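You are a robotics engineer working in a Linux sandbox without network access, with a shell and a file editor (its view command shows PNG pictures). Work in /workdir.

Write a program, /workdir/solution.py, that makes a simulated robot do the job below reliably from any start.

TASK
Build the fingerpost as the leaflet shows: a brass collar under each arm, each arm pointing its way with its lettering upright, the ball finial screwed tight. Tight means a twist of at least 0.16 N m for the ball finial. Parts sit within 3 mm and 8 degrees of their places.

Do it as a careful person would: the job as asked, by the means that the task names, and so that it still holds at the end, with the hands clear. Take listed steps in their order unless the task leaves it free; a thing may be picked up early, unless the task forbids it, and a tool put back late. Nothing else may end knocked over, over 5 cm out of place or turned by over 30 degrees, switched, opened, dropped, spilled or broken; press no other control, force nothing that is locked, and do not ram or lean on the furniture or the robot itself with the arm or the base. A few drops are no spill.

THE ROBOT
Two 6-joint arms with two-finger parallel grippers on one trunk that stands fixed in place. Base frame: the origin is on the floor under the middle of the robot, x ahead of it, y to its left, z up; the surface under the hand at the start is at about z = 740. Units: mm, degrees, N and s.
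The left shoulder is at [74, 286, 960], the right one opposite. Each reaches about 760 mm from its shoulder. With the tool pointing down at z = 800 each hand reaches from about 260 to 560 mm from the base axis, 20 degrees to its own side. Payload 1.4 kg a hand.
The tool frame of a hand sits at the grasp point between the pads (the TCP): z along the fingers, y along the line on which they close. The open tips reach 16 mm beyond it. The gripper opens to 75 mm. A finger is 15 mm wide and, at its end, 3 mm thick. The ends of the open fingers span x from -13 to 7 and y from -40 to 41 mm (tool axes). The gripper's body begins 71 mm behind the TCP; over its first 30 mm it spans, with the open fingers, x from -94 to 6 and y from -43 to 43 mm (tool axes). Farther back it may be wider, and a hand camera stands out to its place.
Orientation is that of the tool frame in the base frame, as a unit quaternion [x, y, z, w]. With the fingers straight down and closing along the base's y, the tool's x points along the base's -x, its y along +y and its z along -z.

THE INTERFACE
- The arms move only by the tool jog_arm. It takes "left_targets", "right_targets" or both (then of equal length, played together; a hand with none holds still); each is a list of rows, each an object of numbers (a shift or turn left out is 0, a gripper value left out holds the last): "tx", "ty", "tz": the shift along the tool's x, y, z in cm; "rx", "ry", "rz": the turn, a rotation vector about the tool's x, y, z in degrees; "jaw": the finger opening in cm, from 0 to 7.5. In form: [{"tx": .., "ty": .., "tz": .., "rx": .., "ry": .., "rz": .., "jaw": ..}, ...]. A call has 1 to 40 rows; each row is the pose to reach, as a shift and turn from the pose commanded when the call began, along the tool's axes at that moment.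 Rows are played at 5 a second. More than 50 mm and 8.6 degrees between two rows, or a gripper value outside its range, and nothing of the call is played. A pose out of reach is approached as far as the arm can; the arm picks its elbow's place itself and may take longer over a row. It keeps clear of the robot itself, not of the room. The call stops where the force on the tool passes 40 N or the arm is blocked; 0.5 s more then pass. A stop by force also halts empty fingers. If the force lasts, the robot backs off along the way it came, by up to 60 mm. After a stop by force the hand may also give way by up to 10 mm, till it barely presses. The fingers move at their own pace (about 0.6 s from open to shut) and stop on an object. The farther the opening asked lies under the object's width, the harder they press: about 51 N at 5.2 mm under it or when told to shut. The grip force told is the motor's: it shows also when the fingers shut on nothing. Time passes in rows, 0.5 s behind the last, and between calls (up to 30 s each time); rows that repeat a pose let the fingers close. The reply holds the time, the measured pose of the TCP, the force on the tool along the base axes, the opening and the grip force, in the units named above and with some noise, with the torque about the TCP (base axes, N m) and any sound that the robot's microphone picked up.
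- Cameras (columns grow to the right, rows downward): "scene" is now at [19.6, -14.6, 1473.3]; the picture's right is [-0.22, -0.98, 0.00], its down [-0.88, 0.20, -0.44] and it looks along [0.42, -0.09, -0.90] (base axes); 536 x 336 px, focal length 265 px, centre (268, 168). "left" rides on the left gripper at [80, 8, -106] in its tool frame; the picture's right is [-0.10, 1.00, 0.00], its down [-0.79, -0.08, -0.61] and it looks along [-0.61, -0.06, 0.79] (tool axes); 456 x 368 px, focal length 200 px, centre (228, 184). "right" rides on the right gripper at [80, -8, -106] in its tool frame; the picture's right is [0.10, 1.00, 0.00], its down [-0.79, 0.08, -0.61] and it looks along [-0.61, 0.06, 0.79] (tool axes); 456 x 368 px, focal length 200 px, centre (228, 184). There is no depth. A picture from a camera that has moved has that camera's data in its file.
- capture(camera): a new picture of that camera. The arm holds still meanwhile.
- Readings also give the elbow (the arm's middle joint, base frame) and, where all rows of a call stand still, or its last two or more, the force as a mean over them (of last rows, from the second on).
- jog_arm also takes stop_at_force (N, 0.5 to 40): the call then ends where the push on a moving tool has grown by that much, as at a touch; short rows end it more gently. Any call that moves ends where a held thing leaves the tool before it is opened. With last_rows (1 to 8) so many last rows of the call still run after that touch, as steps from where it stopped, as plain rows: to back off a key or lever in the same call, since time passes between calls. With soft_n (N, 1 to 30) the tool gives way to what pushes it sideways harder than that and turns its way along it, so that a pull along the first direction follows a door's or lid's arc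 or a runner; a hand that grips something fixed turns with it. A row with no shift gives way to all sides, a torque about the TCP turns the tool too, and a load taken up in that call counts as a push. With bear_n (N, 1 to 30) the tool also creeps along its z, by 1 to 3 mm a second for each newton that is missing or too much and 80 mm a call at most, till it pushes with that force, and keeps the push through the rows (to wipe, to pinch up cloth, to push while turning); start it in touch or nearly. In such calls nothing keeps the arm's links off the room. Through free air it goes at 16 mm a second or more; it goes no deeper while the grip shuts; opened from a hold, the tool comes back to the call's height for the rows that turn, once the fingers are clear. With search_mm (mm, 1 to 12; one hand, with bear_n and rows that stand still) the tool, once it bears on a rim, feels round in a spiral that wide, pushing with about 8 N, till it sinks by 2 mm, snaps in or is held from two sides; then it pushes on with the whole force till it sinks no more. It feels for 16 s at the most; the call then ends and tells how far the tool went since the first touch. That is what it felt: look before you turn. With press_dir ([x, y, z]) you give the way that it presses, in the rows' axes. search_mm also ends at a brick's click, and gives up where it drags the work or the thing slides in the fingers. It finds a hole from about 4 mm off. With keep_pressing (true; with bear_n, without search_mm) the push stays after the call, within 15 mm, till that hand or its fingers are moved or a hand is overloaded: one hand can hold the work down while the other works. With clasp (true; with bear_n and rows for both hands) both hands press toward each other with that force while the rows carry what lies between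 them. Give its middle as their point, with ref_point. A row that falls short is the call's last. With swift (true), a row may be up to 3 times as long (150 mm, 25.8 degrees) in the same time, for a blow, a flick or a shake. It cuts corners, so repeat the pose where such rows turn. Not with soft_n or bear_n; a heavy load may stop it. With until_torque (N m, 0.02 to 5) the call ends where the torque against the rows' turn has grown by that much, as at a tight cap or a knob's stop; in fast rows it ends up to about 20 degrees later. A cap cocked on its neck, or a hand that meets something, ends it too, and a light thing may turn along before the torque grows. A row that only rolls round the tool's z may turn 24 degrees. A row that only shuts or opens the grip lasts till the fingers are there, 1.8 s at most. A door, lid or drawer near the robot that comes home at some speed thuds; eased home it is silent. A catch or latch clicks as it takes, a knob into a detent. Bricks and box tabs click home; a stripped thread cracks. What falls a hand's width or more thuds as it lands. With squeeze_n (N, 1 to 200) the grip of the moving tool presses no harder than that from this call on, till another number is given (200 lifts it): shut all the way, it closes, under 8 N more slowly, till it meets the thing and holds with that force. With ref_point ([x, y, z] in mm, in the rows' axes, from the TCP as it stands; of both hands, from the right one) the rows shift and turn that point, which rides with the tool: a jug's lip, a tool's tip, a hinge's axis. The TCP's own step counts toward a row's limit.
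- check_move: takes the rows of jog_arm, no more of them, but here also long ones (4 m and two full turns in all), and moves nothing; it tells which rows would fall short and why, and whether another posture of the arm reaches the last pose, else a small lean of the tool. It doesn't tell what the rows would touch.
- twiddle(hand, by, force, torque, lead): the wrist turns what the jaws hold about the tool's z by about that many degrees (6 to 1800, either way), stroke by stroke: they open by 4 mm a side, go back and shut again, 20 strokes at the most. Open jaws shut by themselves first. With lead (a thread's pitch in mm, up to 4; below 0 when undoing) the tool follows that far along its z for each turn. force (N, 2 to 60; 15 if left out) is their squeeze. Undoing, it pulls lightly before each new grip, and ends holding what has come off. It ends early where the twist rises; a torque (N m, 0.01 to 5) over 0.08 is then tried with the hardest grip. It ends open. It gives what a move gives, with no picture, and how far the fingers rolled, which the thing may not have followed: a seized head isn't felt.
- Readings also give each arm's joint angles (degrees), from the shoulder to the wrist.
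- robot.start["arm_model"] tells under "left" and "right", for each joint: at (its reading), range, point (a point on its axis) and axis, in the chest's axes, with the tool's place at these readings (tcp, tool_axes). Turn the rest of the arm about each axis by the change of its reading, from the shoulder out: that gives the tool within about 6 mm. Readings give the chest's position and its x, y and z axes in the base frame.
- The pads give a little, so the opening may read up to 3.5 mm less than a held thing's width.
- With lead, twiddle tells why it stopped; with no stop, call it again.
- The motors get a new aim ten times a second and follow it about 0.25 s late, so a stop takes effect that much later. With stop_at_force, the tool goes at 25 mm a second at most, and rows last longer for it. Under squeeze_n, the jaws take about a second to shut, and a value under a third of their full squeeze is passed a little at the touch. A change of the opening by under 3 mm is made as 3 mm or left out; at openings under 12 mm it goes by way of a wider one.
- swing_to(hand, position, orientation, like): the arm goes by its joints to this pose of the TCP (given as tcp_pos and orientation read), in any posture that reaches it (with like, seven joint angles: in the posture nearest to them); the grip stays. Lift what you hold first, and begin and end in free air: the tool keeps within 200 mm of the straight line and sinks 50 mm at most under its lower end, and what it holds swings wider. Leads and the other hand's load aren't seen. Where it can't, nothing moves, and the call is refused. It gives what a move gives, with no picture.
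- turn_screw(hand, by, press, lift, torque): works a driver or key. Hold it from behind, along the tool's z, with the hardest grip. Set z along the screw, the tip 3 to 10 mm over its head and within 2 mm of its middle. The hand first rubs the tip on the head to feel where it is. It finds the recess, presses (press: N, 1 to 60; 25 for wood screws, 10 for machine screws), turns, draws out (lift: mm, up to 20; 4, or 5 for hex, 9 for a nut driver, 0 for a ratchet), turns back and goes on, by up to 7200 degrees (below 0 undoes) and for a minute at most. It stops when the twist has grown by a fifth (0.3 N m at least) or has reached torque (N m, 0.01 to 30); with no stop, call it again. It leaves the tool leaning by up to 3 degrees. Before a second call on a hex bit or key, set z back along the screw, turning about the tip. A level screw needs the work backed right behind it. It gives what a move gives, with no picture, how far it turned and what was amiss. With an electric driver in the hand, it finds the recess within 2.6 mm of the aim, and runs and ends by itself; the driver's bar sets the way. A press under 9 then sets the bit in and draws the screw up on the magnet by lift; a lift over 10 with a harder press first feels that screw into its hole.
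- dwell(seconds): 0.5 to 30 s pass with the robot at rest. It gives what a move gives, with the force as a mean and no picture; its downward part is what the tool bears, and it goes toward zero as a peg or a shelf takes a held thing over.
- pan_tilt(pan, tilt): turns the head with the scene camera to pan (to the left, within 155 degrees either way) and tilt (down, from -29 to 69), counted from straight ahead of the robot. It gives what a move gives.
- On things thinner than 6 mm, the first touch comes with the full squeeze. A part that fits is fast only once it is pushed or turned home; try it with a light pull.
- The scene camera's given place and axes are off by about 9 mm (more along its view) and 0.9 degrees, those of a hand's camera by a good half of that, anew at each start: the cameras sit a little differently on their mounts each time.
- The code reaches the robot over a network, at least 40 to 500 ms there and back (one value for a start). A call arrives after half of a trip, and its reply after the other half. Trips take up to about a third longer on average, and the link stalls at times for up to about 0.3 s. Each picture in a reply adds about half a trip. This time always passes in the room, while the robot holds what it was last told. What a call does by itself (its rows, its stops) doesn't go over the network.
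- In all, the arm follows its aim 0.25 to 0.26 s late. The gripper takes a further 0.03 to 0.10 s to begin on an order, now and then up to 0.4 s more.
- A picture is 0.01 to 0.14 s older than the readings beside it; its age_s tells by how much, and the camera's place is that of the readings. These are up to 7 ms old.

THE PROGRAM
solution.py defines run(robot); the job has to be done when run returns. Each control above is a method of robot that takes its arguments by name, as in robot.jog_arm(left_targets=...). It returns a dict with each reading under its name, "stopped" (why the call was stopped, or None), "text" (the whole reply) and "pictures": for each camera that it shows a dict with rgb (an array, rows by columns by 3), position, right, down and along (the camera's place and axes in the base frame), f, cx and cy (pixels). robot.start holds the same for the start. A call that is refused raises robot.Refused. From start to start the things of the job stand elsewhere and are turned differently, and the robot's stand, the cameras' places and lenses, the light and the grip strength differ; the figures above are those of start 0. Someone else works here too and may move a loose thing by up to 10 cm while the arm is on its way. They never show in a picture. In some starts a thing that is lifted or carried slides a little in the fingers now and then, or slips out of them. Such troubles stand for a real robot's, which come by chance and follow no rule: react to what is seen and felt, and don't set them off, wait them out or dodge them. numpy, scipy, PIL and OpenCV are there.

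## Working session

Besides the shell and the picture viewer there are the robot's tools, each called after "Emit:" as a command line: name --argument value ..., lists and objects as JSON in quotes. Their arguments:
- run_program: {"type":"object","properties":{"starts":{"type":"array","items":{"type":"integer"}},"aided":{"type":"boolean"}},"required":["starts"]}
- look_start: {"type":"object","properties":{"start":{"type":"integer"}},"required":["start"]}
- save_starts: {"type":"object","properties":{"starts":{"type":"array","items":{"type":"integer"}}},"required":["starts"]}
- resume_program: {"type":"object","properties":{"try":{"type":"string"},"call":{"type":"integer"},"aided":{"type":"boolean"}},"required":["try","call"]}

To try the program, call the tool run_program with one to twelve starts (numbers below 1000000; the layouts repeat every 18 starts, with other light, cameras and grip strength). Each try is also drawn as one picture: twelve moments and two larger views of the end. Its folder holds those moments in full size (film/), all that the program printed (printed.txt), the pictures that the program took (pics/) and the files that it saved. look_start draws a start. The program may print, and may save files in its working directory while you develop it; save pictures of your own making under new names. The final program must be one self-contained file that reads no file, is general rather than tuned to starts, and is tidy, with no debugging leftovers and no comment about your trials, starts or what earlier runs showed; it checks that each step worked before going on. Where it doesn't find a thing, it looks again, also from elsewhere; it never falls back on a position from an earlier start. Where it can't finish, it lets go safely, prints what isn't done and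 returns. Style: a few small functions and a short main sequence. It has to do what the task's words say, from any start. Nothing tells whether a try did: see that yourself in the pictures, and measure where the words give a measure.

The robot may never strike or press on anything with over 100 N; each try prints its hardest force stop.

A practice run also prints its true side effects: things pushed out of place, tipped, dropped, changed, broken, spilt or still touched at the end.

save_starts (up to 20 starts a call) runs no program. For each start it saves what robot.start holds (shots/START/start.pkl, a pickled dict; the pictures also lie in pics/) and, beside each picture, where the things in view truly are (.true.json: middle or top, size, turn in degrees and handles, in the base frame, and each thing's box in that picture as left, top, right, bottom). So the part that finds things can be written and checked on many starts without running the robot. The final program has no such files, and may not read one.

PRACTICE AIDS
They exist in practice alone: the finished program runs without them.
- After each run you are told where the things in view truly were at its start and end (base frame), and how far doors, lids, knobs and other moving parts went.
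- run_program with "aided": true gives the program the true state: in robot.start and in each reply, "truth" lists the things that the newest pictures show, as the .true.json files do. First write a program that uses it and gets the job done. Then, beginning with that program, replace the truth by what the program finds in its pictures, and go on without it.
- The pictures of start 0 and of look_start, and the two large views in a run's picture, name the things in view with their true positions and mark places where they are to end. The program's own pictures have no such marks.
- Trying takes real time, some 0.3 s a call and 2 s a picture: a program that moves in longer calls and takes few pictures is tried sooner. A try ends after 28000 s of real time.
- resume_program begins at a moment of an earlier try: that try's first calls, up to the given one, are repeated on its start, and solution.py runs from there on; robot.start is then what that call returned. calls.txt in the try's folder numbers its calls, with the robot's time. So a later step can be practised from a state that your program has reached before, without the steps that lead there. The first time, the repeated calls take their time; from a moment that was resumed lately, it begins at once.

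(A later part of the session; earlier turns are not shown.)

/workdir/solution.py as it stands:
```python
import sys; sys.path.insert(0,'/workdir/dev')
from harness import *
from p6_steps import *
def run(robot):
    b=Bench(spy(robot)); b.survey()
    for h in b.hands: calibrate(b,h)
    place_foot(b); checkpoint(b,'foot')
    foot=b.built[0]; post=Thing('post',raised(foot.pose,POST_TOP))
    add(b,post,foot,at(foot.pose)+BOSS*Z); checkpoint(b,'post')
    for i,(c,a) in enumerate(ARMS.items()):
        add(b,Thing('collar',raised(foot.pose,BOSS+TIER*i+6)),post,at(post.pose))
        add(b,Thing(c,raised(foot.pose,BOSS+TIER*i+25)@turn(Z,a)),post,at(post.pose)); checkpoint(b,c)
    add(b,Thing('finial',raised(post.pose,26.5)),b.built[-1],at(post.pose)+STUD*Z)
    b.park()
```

```bash
cd /workdir; wc -l src/*.py solution.py dev/*.py; cat src/p0_geometry.py src/p1_vision.py
```

```text
  243 src/p0_geometry.py
  223 src/p1_vision.py
  154 src/p2_hand.py
  162 src/p3_bench.py
   79 src/p4_calibrate.py
  127 src/p5_plan.py
  218 src/p6_steps.py
   14 solution.py
   21 dev/aid.py
   56 dev/base.py
   50 dev/cal1.py
   40 dev/cal2.py
   33 dev/cal3.py
   23 dev/cal4.py
    8 dev/data.py
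   38 dev/dims.py
    5 dev/ed.py
   59 dev/harness.py
   13 dev/lay.py
   17 dev/lin.py
   20 dev/mont.py
   20 dev/obs.py
   23 dev/pic.py
   15 dev/show.py
   14 dev/t.py
   25 dev/tcal.py
   35 dev/tplan.py
   25 dev/truth.py
   19 dev/tscene.py
    7 dev/va.py
   74 dev/vis0.py
 1860 total
"""Builds the fingerpost of the leaflet: post, five collars and arms in turn, ball finial.

The head camera finds the parts; the hand cameras measure them by fitting solid models to their
edges. Poses are 4x4 matrices in millimetres, angles are in degrees.
"""
import cv2
import numpy as np
from numpy.linalg import inv, norm
from scipy.spatial import ConvexHull
from scipy.spatial.transform import Rotation

TABLE = 740.0
# The leaflet's arms from the bottom up, with their ways from the foot's brass plate.
ARMS = {'blue': 90, 'yellow': -90, 'green': 0, 'red': 90, 'white': -90}
BOSS, POST_TOP, STUD, TIER = 44, 234, 10, 38
X, Y, Z = np.eye(3)


class Trouble(Exception):
    """A step did not work."""


# ---------------------------------------------------------------- poses

def frame(position=(0, 0, 0), rotation=(0, 0, 0)):
    """Poses from positions and rotation vectors; both may be arrays."""
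    position, rotation = np.broadcast_arrays(np.asarray(position, float), np.radians(rotation))
    pose = np.zeros(position.shape[:-1] + (4, 4))
    matrices = Rotation.from_rotvec(rotation.reshape(-1, 3).copy()).as_matrix()
    pose[..., :3, :3] = matrices.reshape(position.shape + (3,))
    pose[..., :3, 3], pose[..., 3, 3] = position, 1
    return pose


def turn(axis, angle):
    return frame(rotation=np.multiply.outer(angle, axis))


def at(pose):
    return pose[..., :3, 3]


def rotation_of(pose):
    vectors = Rotation.from_matrix(pose[..., :3, :3].reshape(-1, 3, 3)).as_rotvec(degrees=True)
    return vectors.reshape(pose.shape[:-2] + (3,))


def yaw_of(vector):
    return np.degrees(np.arctan2(vector[..., 1], vector[..., 0]))


def apply(pose, points):
    return points @ np.swapaxes(pose[..., :3, :3], -1, -2) + pose[..., None, :3, 3]


def nudged(pose, step, pivot=None):
    """The pose shifted by step[:3] and turned by step[3:], about the pivot or else its own origin."""
    step, pivot = np.asarray(step, float), at(pose) if pivot is None else pivot
    return frame(pivot + step[..., :3], step[..., 3:]) @ frame(-pivot) @ pose


def step_to(start, end):
    return np.concatenate([at(end) - at(start), rotation_of(end @ inv(start))], -1)


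def raised(pose, height):
    return frame(np.multiply.outer(height, Z)) @ pose


def products(*factors):
    """Every product of one pose from each factor."""
    poses = np.eye(4)[None]
    for factor in factors:
        poses = (poses[:, None] @ np.reshape(factor, (-1, 4, 4))).reshape(-1, 4, 4)
    return poses


def grid(*axes):
    return np.stack(np.meshgrid(*axes, indexing='ij'), -1).reshape(-1, len(axes)).astype(float)


def leaning(headings, leans):
    """The tool pointing down, leaning toward each heading by each angle."""
    return products(turn(Z, headings), turn(Y, 180 - np.array(leans)))


# ---------------------------------------------------------------- shapes

class Solid:
    """A convex piece: corners, face planes, and edges with the normals of their two faces."""

    def __init__(self, paint, points):
        hull = ConvexHull(points)
        self.paint, self.corners = paint, hull.points[hull.vertices]
        self.planes = np.unique(hull.equations.round(5), axis=0)
        normals = hull.equations[:, :3]
        self.edges = np.array([[*hull.points[np.delete(face, k)], normals[i], normals[j]]
                               for i, face in enumerate(hull.simplices)
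                               for k, j in enumerate(hull.neighbors[i])
                               if i < j and normals[i] @ normals[j] < 0.9999])


def box(paint, xs, ys, zs):
    return Solid(paint, grid(xs, ys, zs))


def square(paint, side, zs):
    return box(paint, (-side / 2, side / 2), (-side / 2, side / 2), zs)


def lathe(paint, profile):
    points = np.array([(1.005 * radius, 0, z) for radius, z in profile])
    return Solid(paint, apply(turn(Z, np.arange(0, 360, 15)), points).reshape(-1, 3))


def sign_arm(colour):
    blade = np.vstack([grid((12, 116), (-6, 6), (-13, 13)), grid([130], (-6, 6), [0])])
    return [Solid(colour, blade), square('dark', 24, (-13, 13)),
            square(None, 12.6, (13, 13.1)), square(None, 12.6, (-13.1, -13))]


def fingers(opening):
    """The two fingers in the tool frame, each as its tip and its root."""
    sections = [grid(xs, (opening / 2, opening / 2 + thick), [z]) for xs, thick, z in
                (((-3, 6.5), 3, 15.5), ((-25, 9), 5.5, -15), ((-60, 14), 20, -66))]
    return [Solid('dark', np.vstack(sections[i:i + 2]) * (1, side, 1))
            for i in (0, 1) for side in (1, -1)]


# Origins: under the foot (x to its brass plate), on top of the post's square part, and in the
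# middle of a collar, of an arm's hub (x along the blade) and of the finial's ball.
BODY = box('dark', (-94, 14), (-45, 45), (-104, -62))
SHAPES = {
    'foot': [square('dark', 120, (0, 13.3)), box('brass', (33.7, 53.6), (-28, 28), (13.3, 16)),
             square('dark', 38, (13.3, BOSS)), square(None, 13, (BOSS, BOSS + 0.1))],
    'post': [square('white', 12, (-220, 0)), lathe(None, [(3, 0), (3, STUD)])],
    'collar': [lathe('brass', [(12.8, -5.8), (12.8, 5.8)]), lathe(None, [(9, 5.8), (9, 5.9)]),
               lathe(None, [(9, -5.9), (9, -5.8)])],
    'finial': [lathe('brass', [(16 * np.sin(a), 16 * np.cos(a)) for a in np.linspace(0, np.pi, 13)]),
               lathe('brass', [(12, -26), (12, -23), (7, -14)]), lathe(None, [(3.5, -26.1), (3.5, -26)])],
    'tray': [box('wood', (-160, 160), (-115, 115), (0, 4))]
    + [box('wood', (156 * s, 160 * s), (-115, 115), (4, 13)) for s in (1, -1)]
    + [box('wood', (-160, 160), (111 * s, 115 * s), (4, 13)) for s in (1, -1)],
    'rests': [box('wood', (x - 5, x + 5), (-20, 20), (4, 12)) for x in (-75, 75)],
    'leaflet': [Solid('white', np.vstack([grid((0, 193), (-210, 210), [0]), grid([135], (-210, 210), [265])]))],
    'hand': fingers(75) + [BODY, box('dark', (-90, 102), (-30, 30), (-130, -98)),
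                           box('dark', (-90, 0), (-45, 45), (-210, -104))],
    **{colour: sign_arm(colour) for colour in ARMS}}


def corners_of(kind):
    return np.vstack([solid.corners for solid in SHAPES[kind]])


def twins(kind):
    """The turns that leave a part's shape as it is."""
    pitch = {'collar': 15, 'finial': 15, 'post': 90, 'foot': 90}.get(kind, 360)
    return turn(Z, np.arange(0, 360, pitch))


class Thing:
    def __init__(self, kind, pose):
        self.kind, self.pose = kind, pose

    @property
    def middle(self):
        corners = corners_of(self.kind)
        return apply(self.pose, (corners.min(0) + corners.max(0))[None] / 2)[0]


def hand_spheres(opening):
    """Spheres (x, y, z, radius) that fill the hand, in the tool frame."""
    spheres = [(x, side * (opening / 2 + radius), z, radius) for side in (1, -1)
               for z, back, front, radius in ((14, -2, 5, 1.6), (7, -7, 5.5, 2), (0, -12, 6, 2.3), (-15, -22, 6, 3),
                                              (-30, -31, 5, 5.5), (-44, -38, 4, 8), (-58, -46, 4, 10))
               for x in np.linspace(back, front, 2 + int((front - back) / 13))]
    spheres += [(*p, 22) for p in grid((-72, -42, -12), (-22, 0, 22), [-86])]
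    spheres += [(-44, 0, -128, 38), (-44, 0, -166, 40), (22, 0, -114, 11), (44, 0, -114, 11),
                (66, 0, -114, 11), (86, 8, -113, 16), (86, -8, -113, 16)]
    return np.array(spheres)


def part_spheres(kind, pose):
    """Points along a part's edges, as spheres without size."""
    edges = np.vstack([solid.edges for solid in SHAPES[kind]])
    points = np.vstack([np.linspace(a, b, 2 + int(norm(b - a) / 10)) for a, b, _, _ in edges])
    points = points[np.unique(np.floor(points / 8), axis=0, return_index=True)[1]]
    return np.c_[apply(pose, points), np.zeros(len(points))]


def clearance(poses, spheres, things):
    """For each pose, the least gap between the spheres carried by it and the things, up to 40 mm."""
    points = apply(poses, spheres[:, :3]).reshape(-1, 3)
    radii, gaps = np.tile(spheres[:, 3], len(poses)), np.full(len(points), 40.0)
    lowest, highest = (points.min(0) - radii.max() - 40, points.max(0) + radii.max() + 40)
    for thing in things:
        for solid in SHAPES[thing.kind][thing.kind == 'tray':]:  # a tray's floor counts as table
            corners = apply(thing.pose, solid.corners)
            if np.any(corners.min(0) > highest) or np.any(corners.max(0) < lowest):
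                continue
            local = apply(inv(thing.pose), points)
            outside = np.maximum(np.maximum(solid.corners.min(0) - local, local - solid.corners.max(0)), 0)
            bound = np.sqrt(np.einsum('ij,ij->i', outside, outside)) - radii
            near = bound < gaps
            depth = (local[near] @ solid.planes[:, :3].T + solid.planes[:, 3]).max(-1) - radii[near]
            gaps[near] = np.minimum(gaps[near], np.where(depth > 0, np.maximum(depth, bound[near]), depth))
    return gaps.reshape(len(poses), -1).min(1)


def headroom(poses, spheres):
    """For each pose, how far the lowest of its spheres is above the table."""
    return (apply(poses, spheres[:, :3])[..., 2] - spheres[:, 3]).min(-1) - TABLE


# ---------------------------------------------------------------- arm kinematics

UPPER, FORE, WRIST, GRIPPER = 264.0, 252.2, 74.0, np.array([44.2, 0, 166.3])
LINKS = ((Z, 20 * X), (Y, UPPER * Z), (Y, FORE * Z), (Y, WRIST * Z), (X, 0 * Z), (Z, GRIPPER))
LOWEST, HIGHEST = np.array([-100, -35, 14, -74, -88, -118]), np.array([100, 110, 158, 102, 88, 118])


def link_poses(shoulder, joints):
    """The poses at the ends of the six links; the last is the tool's."""
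    poses = [shoulder]
    for i, (axis, link) in enumerate(LINKS):
        poses.append(poses[-1] @ turn(axis, joints[..., i]) @ frame(link))
    return poses[1:]


def joints_for(shoulder, pose):
    """The joint angles for tool poses, elbow up; the elbow's is negative beyond the reach."""
    pose = inv(shoulder) @ pose
    wrist = at(pose @ frame(-GRIPPER))
    swing = yaw_of(wrist)
    rest = Rotation.from_matrix((turn(Z, -swing) @ pose)[..., :3, :3].reshape(-1, 3, 3))
    pitch, lean, roll = rest.as_euler('YXZ').T.reshape((3,) + swing.shape)
    out = norm(wrist[..., :2], axis=-1) - 20 - WRIST * np.sin(pitch)
    up = wrist[..., 2] - WRIST * np.cos(pitch)
    cosine = (out ** 2 + up ** 2 - UPPER ** 2 - FORE ** 2) / (2 * UPPER * FORE)
    bend = np.arccos(np.clip(cosine, -1, 1))
    lift = np.arctan2(out, up) - np.arctan2(FORE * np.sin(bend), UPPER + FORE * np.cos(bend))
    return np.degrees(np.stack([np.radians(swing), lift, np.where(cosine > 1, 1 - cosine, bend),
                                pitch % (2 * np.pi) - lift - bend, lean, roll], -1))
from p0_geometry import *
# ---------------------------------------------------------------- seeing

# Coloured paints as log(red/green), log(green/blue); grey ones as weights of greyness and brightness.
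HUES = {'brass': (0.22, 0.68), 'wood': (0.1, 0.21), 'blue': (-0.4, -0.48), 'yellow': (0.19, 0.9),
        'green': (-0.4, 0.26), 'red': (0.88, 0.08)}
GREYS = {'dark': (0, -1.6), 'white': (4.5, 1.2)}
# The ways that a loose part can lie: its turn, and its origin's height above what it lies on.
LYING = {'collar': [((0, 0, 0), 6)], 'finial': [((0, 81, 0), 16), ((0, 0, 0), 26)], 'post': [((0, 90, 0), 6)],
         **{colour: [((0, 0, 0), 13), ((90, 0, 0), 12)] for colour in ARMS}}
RANDOM = np.random.default_rng(0)


def ramp(value, zero, one):
    return np.clip((value - zero) / (one - zero), 0, 1)


def lookup(image, pixels):
    """The image's values at pixels, interpolated."""
    flat = np.float32(pixels).reshape(-1, 2)
    padded = np.resize(flat, (len(flat) // 1000 + 1, 1000, 2))
    values = cv2.remap(image, padded, None, cv2.INTER_LINEAR, borderMode=cv2.BORDER_CONSTANT)
    return values.reshape((-1,) + image.shape[2:])[:len(flat)].reshape(pixels.shape[:-1] + image.shape[2:])


def tints(rgb):
    logs = np.log(rgb + 0.05)
    return np.dstack([-np.diff(logs), logs.max(2)])


class View:
    """A picture with its camera's pose; `free` marks the pixels that may be used."""

    def __init__(self, picture, pose, first_picture):
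        self.pose, self.focal = pose, picture['f']
        self.centre = np.array([picture['cx'], picture['cy']]) - 0.5
        self.rgb = cv2.GaussianBlur(np.float32(picture['rgb']) / 255, (0, 0), 0.6)
        self.tints = tints(self.rgb) - np.median(tints(np.float32(first_picture['rgb']) / 255), axis=(0, 1))
        self.free = np.pad(np.ones(np.subtract(self.rgb.shape[:2], 6), np.float32), 3)
        self.shades = {}

    def shade(self, paint):
        """A map that is higher where the picture looks more like the paint."""
        if paint in self.shades:
            return self.shades[paint]
        if paint in GREYS:
            greyness = -np.minimum(norm(self.tints[..., :2], axis=2), 0.22)
            shade = np.dstack([greyness, self.tints[..., 2]]) @ GREYS[paint]
        else:
            hue = (self.tints[..., 0] + 1j * self.tints[..., 1]) / complex(*HUES[paint])
            shade = 1.5 * np.clip(hue.real - 1.5 * abs(hue.imag), 0, 1.2)
        return self.shades.setdefault(paint, np.float32(shade))

    def project(self, points):
        """The pixels of points in the camera's frame."""
        return self.centre + self.focal * points[..., :2] / np.maximum(points[..., 2:], 1)

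    def pixels(self, points):
        return self.project(apply(inv(self.pose), points))

    def cover(self, solids, pose, margin):
        for solid in solids:
            hull = cv2.convexHull(np.int32(self.pixels(apply(pose, solid.corners)).round()))
            cv2.fillConvexPoly(self.free, hull, 0)
            cv2.polylines(self.free, [hull], True, 0, 2 * margin)


class Wires:
    """Sample points on the edges of a part, with their directions, faces' normals and paints."""

    def __init__(self, kind):
        extent = np.sort(np.ptp(corners_of(kind), axis=0))
        self.width, self.grain = extent[1], max(3.5, extent[1] / 13)
        spacing = max(2, np.sqrt(extent[1] * extent[2]) / 22)
        rows = [(a + (b - a) * share, (b - a) / norm(b - a), one, two, solid.paint)
                for solid in SHAPES[kind] for a, b, one, two in solid.edges if norm(b - a) > 0.5
                for share in np.linspace(0, 1, 2 * int(norm(b - a) / spacing) + 3)[1::2]]
        self.points, self.along, self.one, self.two, self.paints = map(np.array, zip(*rows))
        self.outward = (self.one + self.two) / norm(self.one + self.two, axis=1, keepdims=True)
        self.sharp = (self.one * self.two).sum(1) < 0.85

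    def facing(self, eyes):
        """How many of each sample's two faces the eyes see: 1 on the outline."""
        return sum(np.int8(eyes @ normals.T > (self.points * normals).sum(1)) for normals in (self.one, self.two))


WIRES = {kind: Wires(kind) for kind in SHAPES}


def hidden(points, eye, things):
    """Which points the things hide from the eye."""
    covered = np.zeros(len(points), bool)
    for thing in things:
        local = apply(inv(thing.pose), np.vstack([eye, points]))
        for solid in SHAPES[thing.kind]:
            heights = local @ solid.planes[:, :3].T + solid.planes[:, 3] + 0.15
            slopes = heights[0] - heights[1:]
            crossings = -heights[1:] / np.where(abs(slopes) < 1e-9, 1e-9, slopes)
            covered |= np.where(slopes < 0, crossings, 0).max(1) < np.where(slopes >= 0, crossings, 1).min(1)
    return covered


def edge_matches(view, thing, others, reach):
    """The part's visible edge points, with the nearest edges in the picture: pixel, normal, weight."""
    wires, seen = WIRES[thing.kind], inv(view.pose) @ thing.pose
    eye = at(inv(seen))
    faces = wires.facing(eye)
    chosen = np.flatnonzero((faces == 1) | (faces == 2) & wires.sharp)
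    chosen = chosen[lookup(view.free, view.project(apply(seen, wires.points[chosen]))) > 0.99]
    chosen = chosen[~hidden(apply(thing.pose, wires.points[chosen]), at(view.pose), [thing, *others])]
    points = wires.points[chosen]
    along = np.where(wires.sharp[chosen, None], wires.along[chosen],
                     np.cross(wires.outward[chosen], (points - eye) / norm(eye)))
    pixels = view.project(apply(seen, points))
    along = view.project(apply(seen, points + 0.1 * along)) - pixels
    along /= norm(along, axis=1, keepdims=True) + 1e-12
    normals = along[:, ::-1] * (1, -1)
    offsets = np.arange(-reach - 1, reach + 1.1, 0.5)
    across = pixels[:, None] + normals[:, None] * offsets[:, None]
    profiles = sum(lookup(view.rgb, across + k * along[:, None]) for k in (-1, 0, 1)) / 3
    slopes = norm(profiles[:, 2:] - profiles[:, :-2], axis=2)
    before, here, after = slopes[:, :-2], slopes[:, 1:-1], slopes[:, 2:]
    merit = np.sqrt(here) * np.exp(-(offsets[2:-2] / reach) ** 2) * (here > np.maximum(before, after))
    best = np.arange(len(points)), merit.argmax(1)
    bend = np.minimum(before[best] - 2 * here[best] + after[best], -1e-6)
    shifts = offsets[2:-2][best[1]] + np.clip((before[best] - after[best]) / bend / 4, -0.5, 0.5)
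    return points, pixels + normals * shifts[:, None], normals, ramp(here[best], 0.012, 0.07) * (merit[best] > 0)


def edge_misfits(views, matches, pose):
    return np.concatenate([((view.pixels(apply(pose, points)) - pixels) * normals).sum(1)
                           for view, (points, pixels, normals, _) in zip(views, matches)])


def solve(misfits, worth, values, spreads, scales):
    """Gauss-Newton steps with a normal prior on the values; misfits beyond the scale count less and less."""
    prior = 1 / np.array(spreads, float) ** 2
    for scale in scales:
        now = misfits(values)
        slopes = np.array([misfits(values + unit / 100) - now for unit in np.eye(len(values))]) * 100
        weighted = slopes * worth / (1 + (now / scale) ** 2)
        values = values - np.linalg.solve(weighted @ slopes.T + np.diag(prior), weighted @ now + prior * values)
    return values


def fit(views, thing, spreads, others=(), reaches=(5, 3, 2, 2), pivot=None, step=np.zeros(6)):
    """Fits a part to the pictures' edges within the spreads of its shift and turn; gives the share that agree."""
    start = thing.pose
    thing.pose = nudged(start, step, pivot)
    for reach in reaches:
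        matches = [edge_matches(view, thing, others, reach) for view in views]
        worth = np.concatenate([match[3] * 100 / (len(match[3]) + 40) for match in matches])
        step = solve(lambda step: edge_misfits(views, matches, nudged(start, step, pivot)),
                     worth, step, spreads, reach / np.array([2, 3, 4]))
        thing.pose = nudged(start, step, pivot)
    strong = np.concatenate([match[3] > 0.1 for match in matches])
    return np.sum(strong & (abs(edge_misfits(views, matches, thing.pose)) < 1)) / (len(strong) + 5)


def likeness(view, kind, poses, depth=3, detail=150):
    """For each pose, how well the part's outline parts its paints from their surroundings (up to 1)."""
    wires, seen, scores = WIRES[kind], inv(view.pose) @ poses, []
    outline = wires.facing(at(inv(seen))) == 1
    stride = 1 + int(outline[0].sum() / detail)
    for paint in set(wires.paints) - {None}:
        which, samples = (index[::stride] for index in np.nonzero(outline & (wires.paints == paint)))
        turns = seen[which, :3, :3]
        points = np.einsum('nij,nj->ni', turns, wires.points[samples]) + at(seen)[which]
        outward = np.einsum('nij,nj->ni', turns, depth * wires.outward[samples])
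        inside, outside = view.project(points - outward), view.project(points + outward)
        free = lookup(view.free, inside) * lookup(view.free, outside)
        merit = np.tanh(1.5 * (lookup(view.shade(paint), inside) - lookup(view.shade(paint), outside))) * free
        ways = np.radians(yaw_of(outside - inside))
        total, east, north, count = (np.bincount(which, values, len(poses)) for values in
                                     (merit, merit * np.cos(ways), merit * np.sin(ways), 0.35 + 0.65 * free))
        scores.append((total - 0.6 * np.hypot(east, north)) / np.maximum(count, 1))
    return 0.7 * np.mean(scores, 0) + 0.3 * np.min(scores, 0)


def likeliest(view, kind, poses, spreads, pivot=None):
    """The best of the poses, improved by ever smaller random steps, and its likeness."""
    grain = WIRES[kind].grain
    for scale in (1, 0.6, 0.35, 0.2, 0):
        scores = np.concatenate([likeness(view, kind, some, grain * (0.6 + 0.4 * scale), 200 - 160 * scale)
                                 for some in np.array_split(poses, 1 + len(poses) // 2000)])
        best = poses[np.argsort(-scores)[:12]]
        poses = nudged(best[:, None], RANDOM.normal(0, 1, (12, 40, 6)) * spreads * scale, pivot).reshape(-1, 4, 4)
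    return scores.max(), best[0]


def measure(views, thing, spreads, others=(), pivot=None):
    """Like `fit`, from many starts: for a part that may be off by more than its edges are apart."""
    pivot = at(thing.pose) if pivot is None else pivot
    steps = RANDOM.normal(0, 1, (500, 6)) * spreads
    looks = sum(likeness(view, thing.kind, nudged(thing.pose, steps, pivot), 2.5, 60) for view in views)
    results = []
    for step in (np.zeros(6), *steps[np.argsort(-looks)[:6]], *steps[:8] * (1, 1, 1, 0.3, 0.3, 0.3)):
        rival = Thing(thing.kind, thing.pose)
        share = fit(views, rival, spreads, others, (4, 3, 2, 1.5), pivot, step)
        moved = step_to(frame(pivot), rival.pose @ inv(thing.pose) @ frame(pivot))
        results.append((share - 0.006 * np.sum((moved / spreads) ** 2), rival.pose))
    share, thing.pose = max(results, key=lambda result: result[0])
    return share


def search(view, kind, xs, ys, level):
    """The likeliest pose of a part lying at that level with its middle within these ranges."""
    wires, found = WIRES[kind], []
    xs, ys = np.arange(*xs, wires.grain), np.arange(*ys, wires.grain)
    pitch = min(30, 100 * wires.grain / np.ptp(corners_of(kind), axis=0).max() * 2)
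    for rotation, height in LYING.get(kind, [((0, 0, 0), 0)]):
        lying = frame((0, 0, level + height), rotation)
        middle = Thing(kind, lying).middle
        pixels = view.pixels(grid(xs, ys, middle[2:])).reshape(len(xs), len(ys), 2)
        free, tint = lookup(view.free, pixels), lookup(view.shade(wires.paints[0]), pixels)
        inner, outer = (cv2.GaussianBlur(tint * free, (0, 0), size) / (cv2.GaussianBlur(free, (0, 0), size) + 1e-3)
                        for size in np.array([0.25, 1]) * wires.width / wires.grain)
        widest = {'leaflet': 40, 'tray': 30, 'collar': 0 if height < 10 else 90}.get(kind, 180)
        yaws = turn(Z, np.arange(-widest, widest + 1, pitch))
        places = grid(xs, ys, [0])[np.argsort(np.ravel((outer - inner) * free))[:2500 if kind == 'leaflet' else 300]]
        poses = products(frame(places), yaws, frame(-middle * (1, 1, 0)), lying)
        found.append(likeliest(view, kind, poses, np.array([wires.grain, wires.grain, 0, 0, 0, pitch]) / 2))
    return max(found, key=lambda result: result[0])
```

```bash
cd /workdir; cat src/p2_hand.py src/p3_bench.py
```

```text
from p1_vision import *
# ---------------------------------------------------------------- one arm with its hand

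FOREARM = np.array([(0, 0, z, 42) for z in np.linspace(-FORE, 0, 6)] + [(0, 0, 30, 42)])
# What the readings leave out: six joint offsets, the shoulder's shift and turn, the camera's shift and turn.
USUAL_ERROR = np.array([0, 1.4, -0.2, 0, 0, 0, 0, 0, 1.7, 0, -1.1, 0, 0, 0, 0, 0, 0, 0])
ERROR_SPREAD = np.array([0.5, 0.2, 0.3, 2, 1.3, 2.6, 2, 1, 1.4, 0.12, 0.2, 0.2, 3.3, 3.3, 5.5, 0.3, 0.3, 0.3])


def camera_pose(picture):
    axes = np.transpose([picture['right'], picture['down'], picture['along']])
    return frame(picture['position'], Rotation.from_matrix(axes).as_rotvec(degrees=True))


class Hand:
    """An arm, moved in true poses: its readings are corrected by the calibration in `error`."""

    def __init__(self, robot, name):
        self.robot, self.name = robot, name
        self.note(robot.start)
        self.side = 1 if name == 'left' else -1
        self.shoulder = frame((60, 300 * self.side, 960))
        self.correct(np.zeros(18))
        self.calibrated = False
        self.mount = inv(self.read_pose) @ camera_pose(robot.start['pictures'][name])
        self.held = None  # a Thing, posed in the tool frame
        self.source, self.release = None, 75  # where it was taken from, and the opening that lets it go

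    def correct(self, unusual):
        """Takes on errors beyond the usual ones; the joints' offsets leave the tool in place at a middle posture."""
        middle = np.array([-8 * self.side, 30, 85, 65, 0, -8 * self.side])
        before, after = at(link_poses(self.shoulder, np.array([middle, middle + unusual[:6]]))[-1])
        self.error = USUAL_ERROR + unusual
        self.true_shoulder = frame(before - after) @ nudged(self.shoulder, self.error[6:12])

    def note(self, reply):
        position, orientation, self.opening, self.force, self.moment = (
            np.array(reply[f'{self.name}_{key}'])
            for key in ('tcp_pos', 'orientation', 'gripper_width', 'contact_force', 'moment'))
        self.read_pose = frame(position, Rotation.from_quat(orientation).as_rotvec(degrees=True))

    @property
    def joints(self):
        return joints_for(self.shoulder, self.read_pose)

    @property
    def pose(self):
        return self.links(self.joints)[-1]

    @property
    def load(self):
        """The held part in the base frame."""
        return self.held and Thing(self.held.kind, self.pose @ self.held.pose)

    def holding_at(self, pose):
        """The tool's pose that brings the held part to this pose."""
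        return pose @ inv(self.held.pose)

    def links(self, joints):
        return link_poses(self.true_shoulder, joints + self.error[:6])

    def joints_for(self, poses):
        return joints_for(self.true_shoulder, poses) - self.error[:6]

    def camera(self, joints):
        return self.links(joints)[-1] @ self.mount @ frame(self.error[12:15], self.error[15:])

    def look(self):
        """A picture of the hand's camera, with the hand's own pixels covered."""
        picture = self.robot.capture(camera=self.name)['pictures'][self.name]
        self.read_pose = camera_pose(picture) @ inv(self.mount)
        view = View(picture, self.camera(self.joints), self.robot.start['pictures'][self.name])
        view.cover(fingers(self.opening) + [BODY], self.pose, 3 if self.calibrated else 16)
        return view

    def strain(self, poses):
        """A cost for being near the joints' limits; infinite out of reach."""
        joints = self.joints_for(poses)
        slack = np.minimum(joints - LOWEST, HIGHEST - joints)
        return np.where(slack.min(-1) > 4, 3 * np.exp(-np.maximum(slack, 0) / 8).sum(-1), np.inf)

    def gaps(self, joints, things):
        """The room round the hand, its load and the forearm at these joint angles."""
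        links, spheres = self.links(joints), hand_spheres(self.opening)
        if self.held:
            spheres = np.vstack([spheres, part_spheres(self.held.kind, self.held.pose)])
        return np.min([clearance(links[5], spheres, things), headroom(links[5], spheres),
                       clearance(links[2], FOREARM, things)], 0)

    def jog(self, rows, **options):
        try:
            reply = self.robot.jog_arm(**{self.name + '_targets': rows}, **options)
        except self.robot.Refused as refusal:
            raise Trouble(refusal) from None
        self.note(reply)
        if reply['stopped']:
            raise Trouble(reply['stopped'])

    def jaw(self, opening, squeeze=200):
        self.jog([{'jaw': min(opening, 75) / 10}], squeeze_n=squeeze)

    def play(self, read_poses):
        """Plays poses as rows, counted from the measured pose, which undoes the sag."""
        local = inv(self.read_pose) @ read_poses
        rows = np.c_[at(local) / 10, rotation_of(local)].tolist()
        self.jog([dict(zip(('tx', 'ty', 'tz', 'rx', 'ry', 'rz'), row)) for row in rows])

    def path(self, stations, pace=32):
        """Joint angles from here through the stations, one row apart."""
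        path = [self.joints]
        for station in stations:
            poses = link_poses(self.shoulder, np.linspace(path[-1], station, 9))[-1]
            steps = step_to(poses[:-1], poses[1:])
            rows = 8 * max(norm(steps[:, :3], axis=1).max() / pace, norm(steps[:, 3:], axis=1).max() / 6.5)
            path += list(np.linspace(path[-1], station, int(rows) + 2)[1:])
        return np.array(path[1:])

    def follow(self, path):
        for piece in np.array_split(path, 1 + len(path) // 24):
            self.play(link_poses(self.shoulder, piece)[-1])

    def trace(self, poses):
        """Goes through poses that lie close together, in one call."""
        self.play(link_poses(self.shoulder, self.path(self.joints_for(poses)))[-1])

    def move(self, pose, pace=12):
        """A straight move."""
        step = step_to(self.pose, pose)
        shares = np.linspace(0, 1, int(norm(step[:3]) / pace) + 2)[1:]
        self.follow(self.path(self.joints_for(nudged(self.pose, np.outer(shares, step)))))

    def settle(self, pose, within=1.0, tries=5):
        for _ in range(tries):
            step = step_to(self.pose, pose)
            if norm(step[:3]) < within and norm(step[3:]) < within:
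                break
            self.move(pose)

    def travel(self, pose, things):
        """Goes to a pose through free air, by a detour where the direct way is not clear."""
        start, end = self.joints, self.joints_for(pose)
        ends = self.gaps(np.array([start, end]), things)
        routes = [[end]]
        for spread in np.linspace(5, 35, 200):
            shares = np.sort(RANDOM.random(1 + int(RANDOM.random() < spread / 30)))
            stations = start + np.outer(shares, end - start) + RANDOM.normal(0, spread, (len(shares), 6))
            routes.append([*np.clip(stations, LOWEST + 8, HIGHEST - 8), end])
        for route in routes:
            fine = self.path(route, 12)
            rows = np.arange(len(fine))
            wanted = np.minimum(25, np.minimum(ends[0] + rows, ends[1] + rows[::-1]) - 1)
            if np.all(self.gaps(fine, things) >= wanted):
                return self.follow(self.path(route))
        raise Trouble('no free way for the arm')
from p2_hand import *
# ---------------------------------------------------------------- what is where

LOOSE = [*ARMS, 'post', 'finial'] + ['collar'] * len(ARMS)
HEADINGS = np.arange(-180, 180, 15)


def refit(view, thing, others, slack):
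    """Corrects a resting part that may be off by about `slack`; gives the share of its edges that agree."""
    spreads = np.array([slack, slack, 0, 0, 0, slack / 5])
    guesses = nudged(thing.pose, RANDOM.normal(0, 1, (int(40 * slack), 6)) * spreads)
    start = likeliest(view, thing.kind, guesses, spreads / 3)[1]
    pivot = frame(at(start) if thing.kind == 'finial' else Thing(thing.kind, start).middle)
    turns = range(0, 360, 30) if thing.kind == 'finial' else (0, -4, 4) if thing.kind in ARMS else [0]
    rivals = [Thing(thing.kind, pose) for pose in (thing.pose, *products(pivot, turn(Z, turns), inv(pivot), start))]
    shares = [fit([view], rival, [3, 3, 1.5, 1, 1, 5], others) for rival in rivals]
    if max(shares) > 0.6:
        thing.pose = rivals[np.argmax(shares)].pose
    return max(shares)


class Bench:
    """The two hands and all that is known of the things on the table."""

    def __init__(self, robot):
        self.robot = robot
        self.hands = self.right, self.left = Hand(robot, 'right'), Hand(robot, 'left')
        self.fixed, self.loose, self.built, self.mistaken = [], [], [], []
        self.head_error = np.zeros(3)

    def things(self, hand=None, but=None):
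        """What stands in a hand's way, the other hand included."""
        things = [thing for thing in self.fixed + self.loose + self.built if thing is not but]
        if hand:
            things += [Thing('hand', self.other(hand).pose)] + [self.other(hand).load] * bool(self.other(hand).held)
        return things

    def other(self, hand):
        return self.left if hand is self.right else self.right

    @property
    def room(self):
        """The corners of a rectangle that is surely table: it spans the trays."""
        middles = np.array([thing.middle[:2] for thing in self.fixed if thing.kind == 'tray'])
        return middles.min(0) - (160, 115), middles.max(0) + (160, 115)

    def level(self, point):
        """The height of the table or of the tray's floor under a point."""
        inside = [np.all(abs(apply(inv(tray.pose), point[None])[0, :2]) < (160, 115))
                  for tray in self.fixed if tray.kind == 'tray']
        return TABLE + 4 * any(inside)

    def park(self, *hands):
        for hand in hands or self.hands:
            home = hand.shoulder @ turn(Z, 45 * hand.side) @ frame((310, 0, 25)) @ leaning(0, 12)[0]
            if norm(at(hand.pose) - at(home)) > 40:
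                hand.travel(home, self.things(hand))

    def overview(self, pan):
        self.park()
        self.robot.pan_tilt(pan=pan, tilt=52)
        picture = self.robot.capture(camera='scene')['pictures']['scene']
        return View(picture, frame(self.head_error) @ camera_pose(picture), self.robot.start['pictures']['scene'])

    def spot(self, view, kind, width=620):
        """The likeliest place of a thing in the head's picture; its pixels are then used up."""
        level = TABLE + {'post': 12, 'leaflet': 0, 'tray': 0, 'foot': 0}.get(kind, 3)
        score, pose = search(view, kind, (180, 900), (-width, width), level)
        dbg('spot', kind, round(score, 2), at(pose))  # dev
        view.cover(SHAPES[kind], pose, 1)
        return Thing(kind, pose)

    def survey(self, pan=0):
        """Finds with the head's camera all that has not been built in yet."""
        view, built = self.overview(pan), [thing.kind for thing in self.built]
        if not self.fixed:
            self.fixed = [self.spot(view, kind) for kind in ('leaflet', 'tray', 'tray')]
            view.free[3:-3, 3:-3] = 1
        for thing in self.fixed[:1] + self.built + self.mistaken:
            view.cover(SHAPES[thing.kind], thing.pose, 2)
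        kinds = ['foot', *LOOSE]
        for kind in built:
            kinds.remove(kind)
        self.loose = [self.spot(view, kind, 620 + 4 * abs(pan)) for kind in kinds]

    def vantages(self, hand, point, turns, offsets, things):
        """The free poses with these turns that have the point at one of the offsets, and their strain."""
        poses = products(frame(point), turns, frame(-np.array(offsets)))
        poses = poses[np.isfinite(hand.strain(poses))]
        if len(poses):
            poses = poses[hand.gaps(hand.joints_for(poses), things) > 28]
        if not len(poses):
            raise Trouble('no place to look from')
        return poses, hand.strain(poses)

    def look_at(self, hand, point, distance=100, lean=10):
        """A picture of the point, with the tool leaning by about that much if that is easy."""
        self.park(self.other(hand))
        offsets = grid((30, 60, 90), [0], (distance, distance + 50))
        poses, strain = self.vantages(hand, point, leaning(HEADINGS, range(-10, 66, 5)), offsets, self.things(hand))
        off = norm(apply(inv(poses), point[None])[:, 0] - offsets[0], axis=1)
        hand.travel(poses[np.argmin(strain + abs(poses[:, 2, 0] + np.sin(np.radians(lean))) + off / 150)],
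                    self.things(hand))
        return hand.look()

    def locate(self, thing):
        """Measures a loose part and its neighbours with the nearer hand's camera; False if it is not there."""
        hand = self.hands[int(thing.middle[1] > 0)]
        view = self.look_at(hand, thing.middle, 170 if thing.kind == 'post' else 100)
        middle, others = thing.middle, self.things(but=thing)
        for reach in (30, 130):
            level = self.level(middle) + (8 if thing.kind == 'post' and self.level(middle) > TABLE else 0)
            score, pose = search(view, thing.kind, middle[0] + (-reach, reach), middle[1] + (-reach, reach), level)
            found = Thing(thing.kind, pose)
            share = refit(view, found, self.built, 3)
            dbg('locate', thing.kind, reach, round(score, 2), round(share, 2), error=found)  # dev
            if score > 0.35 and share > 0.6:
                break
            for other in others:
                if other.kind in LOOSE:
                    view.cover(SHAPES[other.kind], other.pose, 4)
        else:
            return False
        thing.pose = found.pose
        if thing.kind == 'post':
            self.find_stud(hand, thing)
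        for other in self.fixed + self.loose:
            if other is not thing and clearance(frame([thing.middle]), np.array([(0, 0, 0, 50)]), [other])[0] < 40:
                share = refit(view, other, [thing, *self.built], 8)
                dbg('  beside', other.kind, round(share, 2), error=other)  # dev
        return True

    def find_stud(self, hand, post):
        """Looks at each end of the lying post to tell where it is and whether it has the stud."""
        both_ways = products(post.pose, frame([0 * Z, -220 * Z], [0 * Y, 180 * Y]))
        shares, poses = [], []
        for end in at(both_ways):
            view = self.look_at(hand, end, 70)
            view.cover([square(None, 12, (-195, -25))], post.pose, 4)
            rivals = [Thing('post', pose) for pose in products(both_ways, frame(grid([0], [0], range(-15, 16, 3))))]
            shares.append([fit([view], rival, [3, 3, 1.5, 0.5, 0.5, 1], pivot=end) for rival in rivals])
            poses.append([rival.pose for rival in rivals])
        shares, poses = np.reshape(shares, (2, 2, -1)), np.reshape(poses, (2, 2, -1, 4, 4))
        way = shares.max(2).sum(0).argmax()
        one, other = poses[(0, 1), way, shares[:, way].argmax(1)]
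        post.pose = nudged(one, step_to(one, other) / 2)
        dbg('  stud', shares.max(2).round(2).tolist(), step_to(one, other), error=post)  # dev
        if self.level(post.middle) > TABLE:
            self.fixed.append(Thing('rests', frame(post.middle - 18 * Z, yaw_of(post.pose[:3, 2]) * Z)))

    def find(self, kind):
        """A loose part of this kind, measured; if it is not where it was, the table is searched again."""
        for pan in (0, 25, -25, 0, None):
            parts = [thing for thing in self.loose if thing.kind == kind]
            thing = min(parts, key=lambda part: norm(part.middle[:2] - (380, 0)))
            if self.locate(thing):
                return thing
            self.mistaken.append(thing)
            if pan is not None:
                self.survey(pan)
        self.mistaken = []
        raise Trouble(f'no {kind} part in sight')
```

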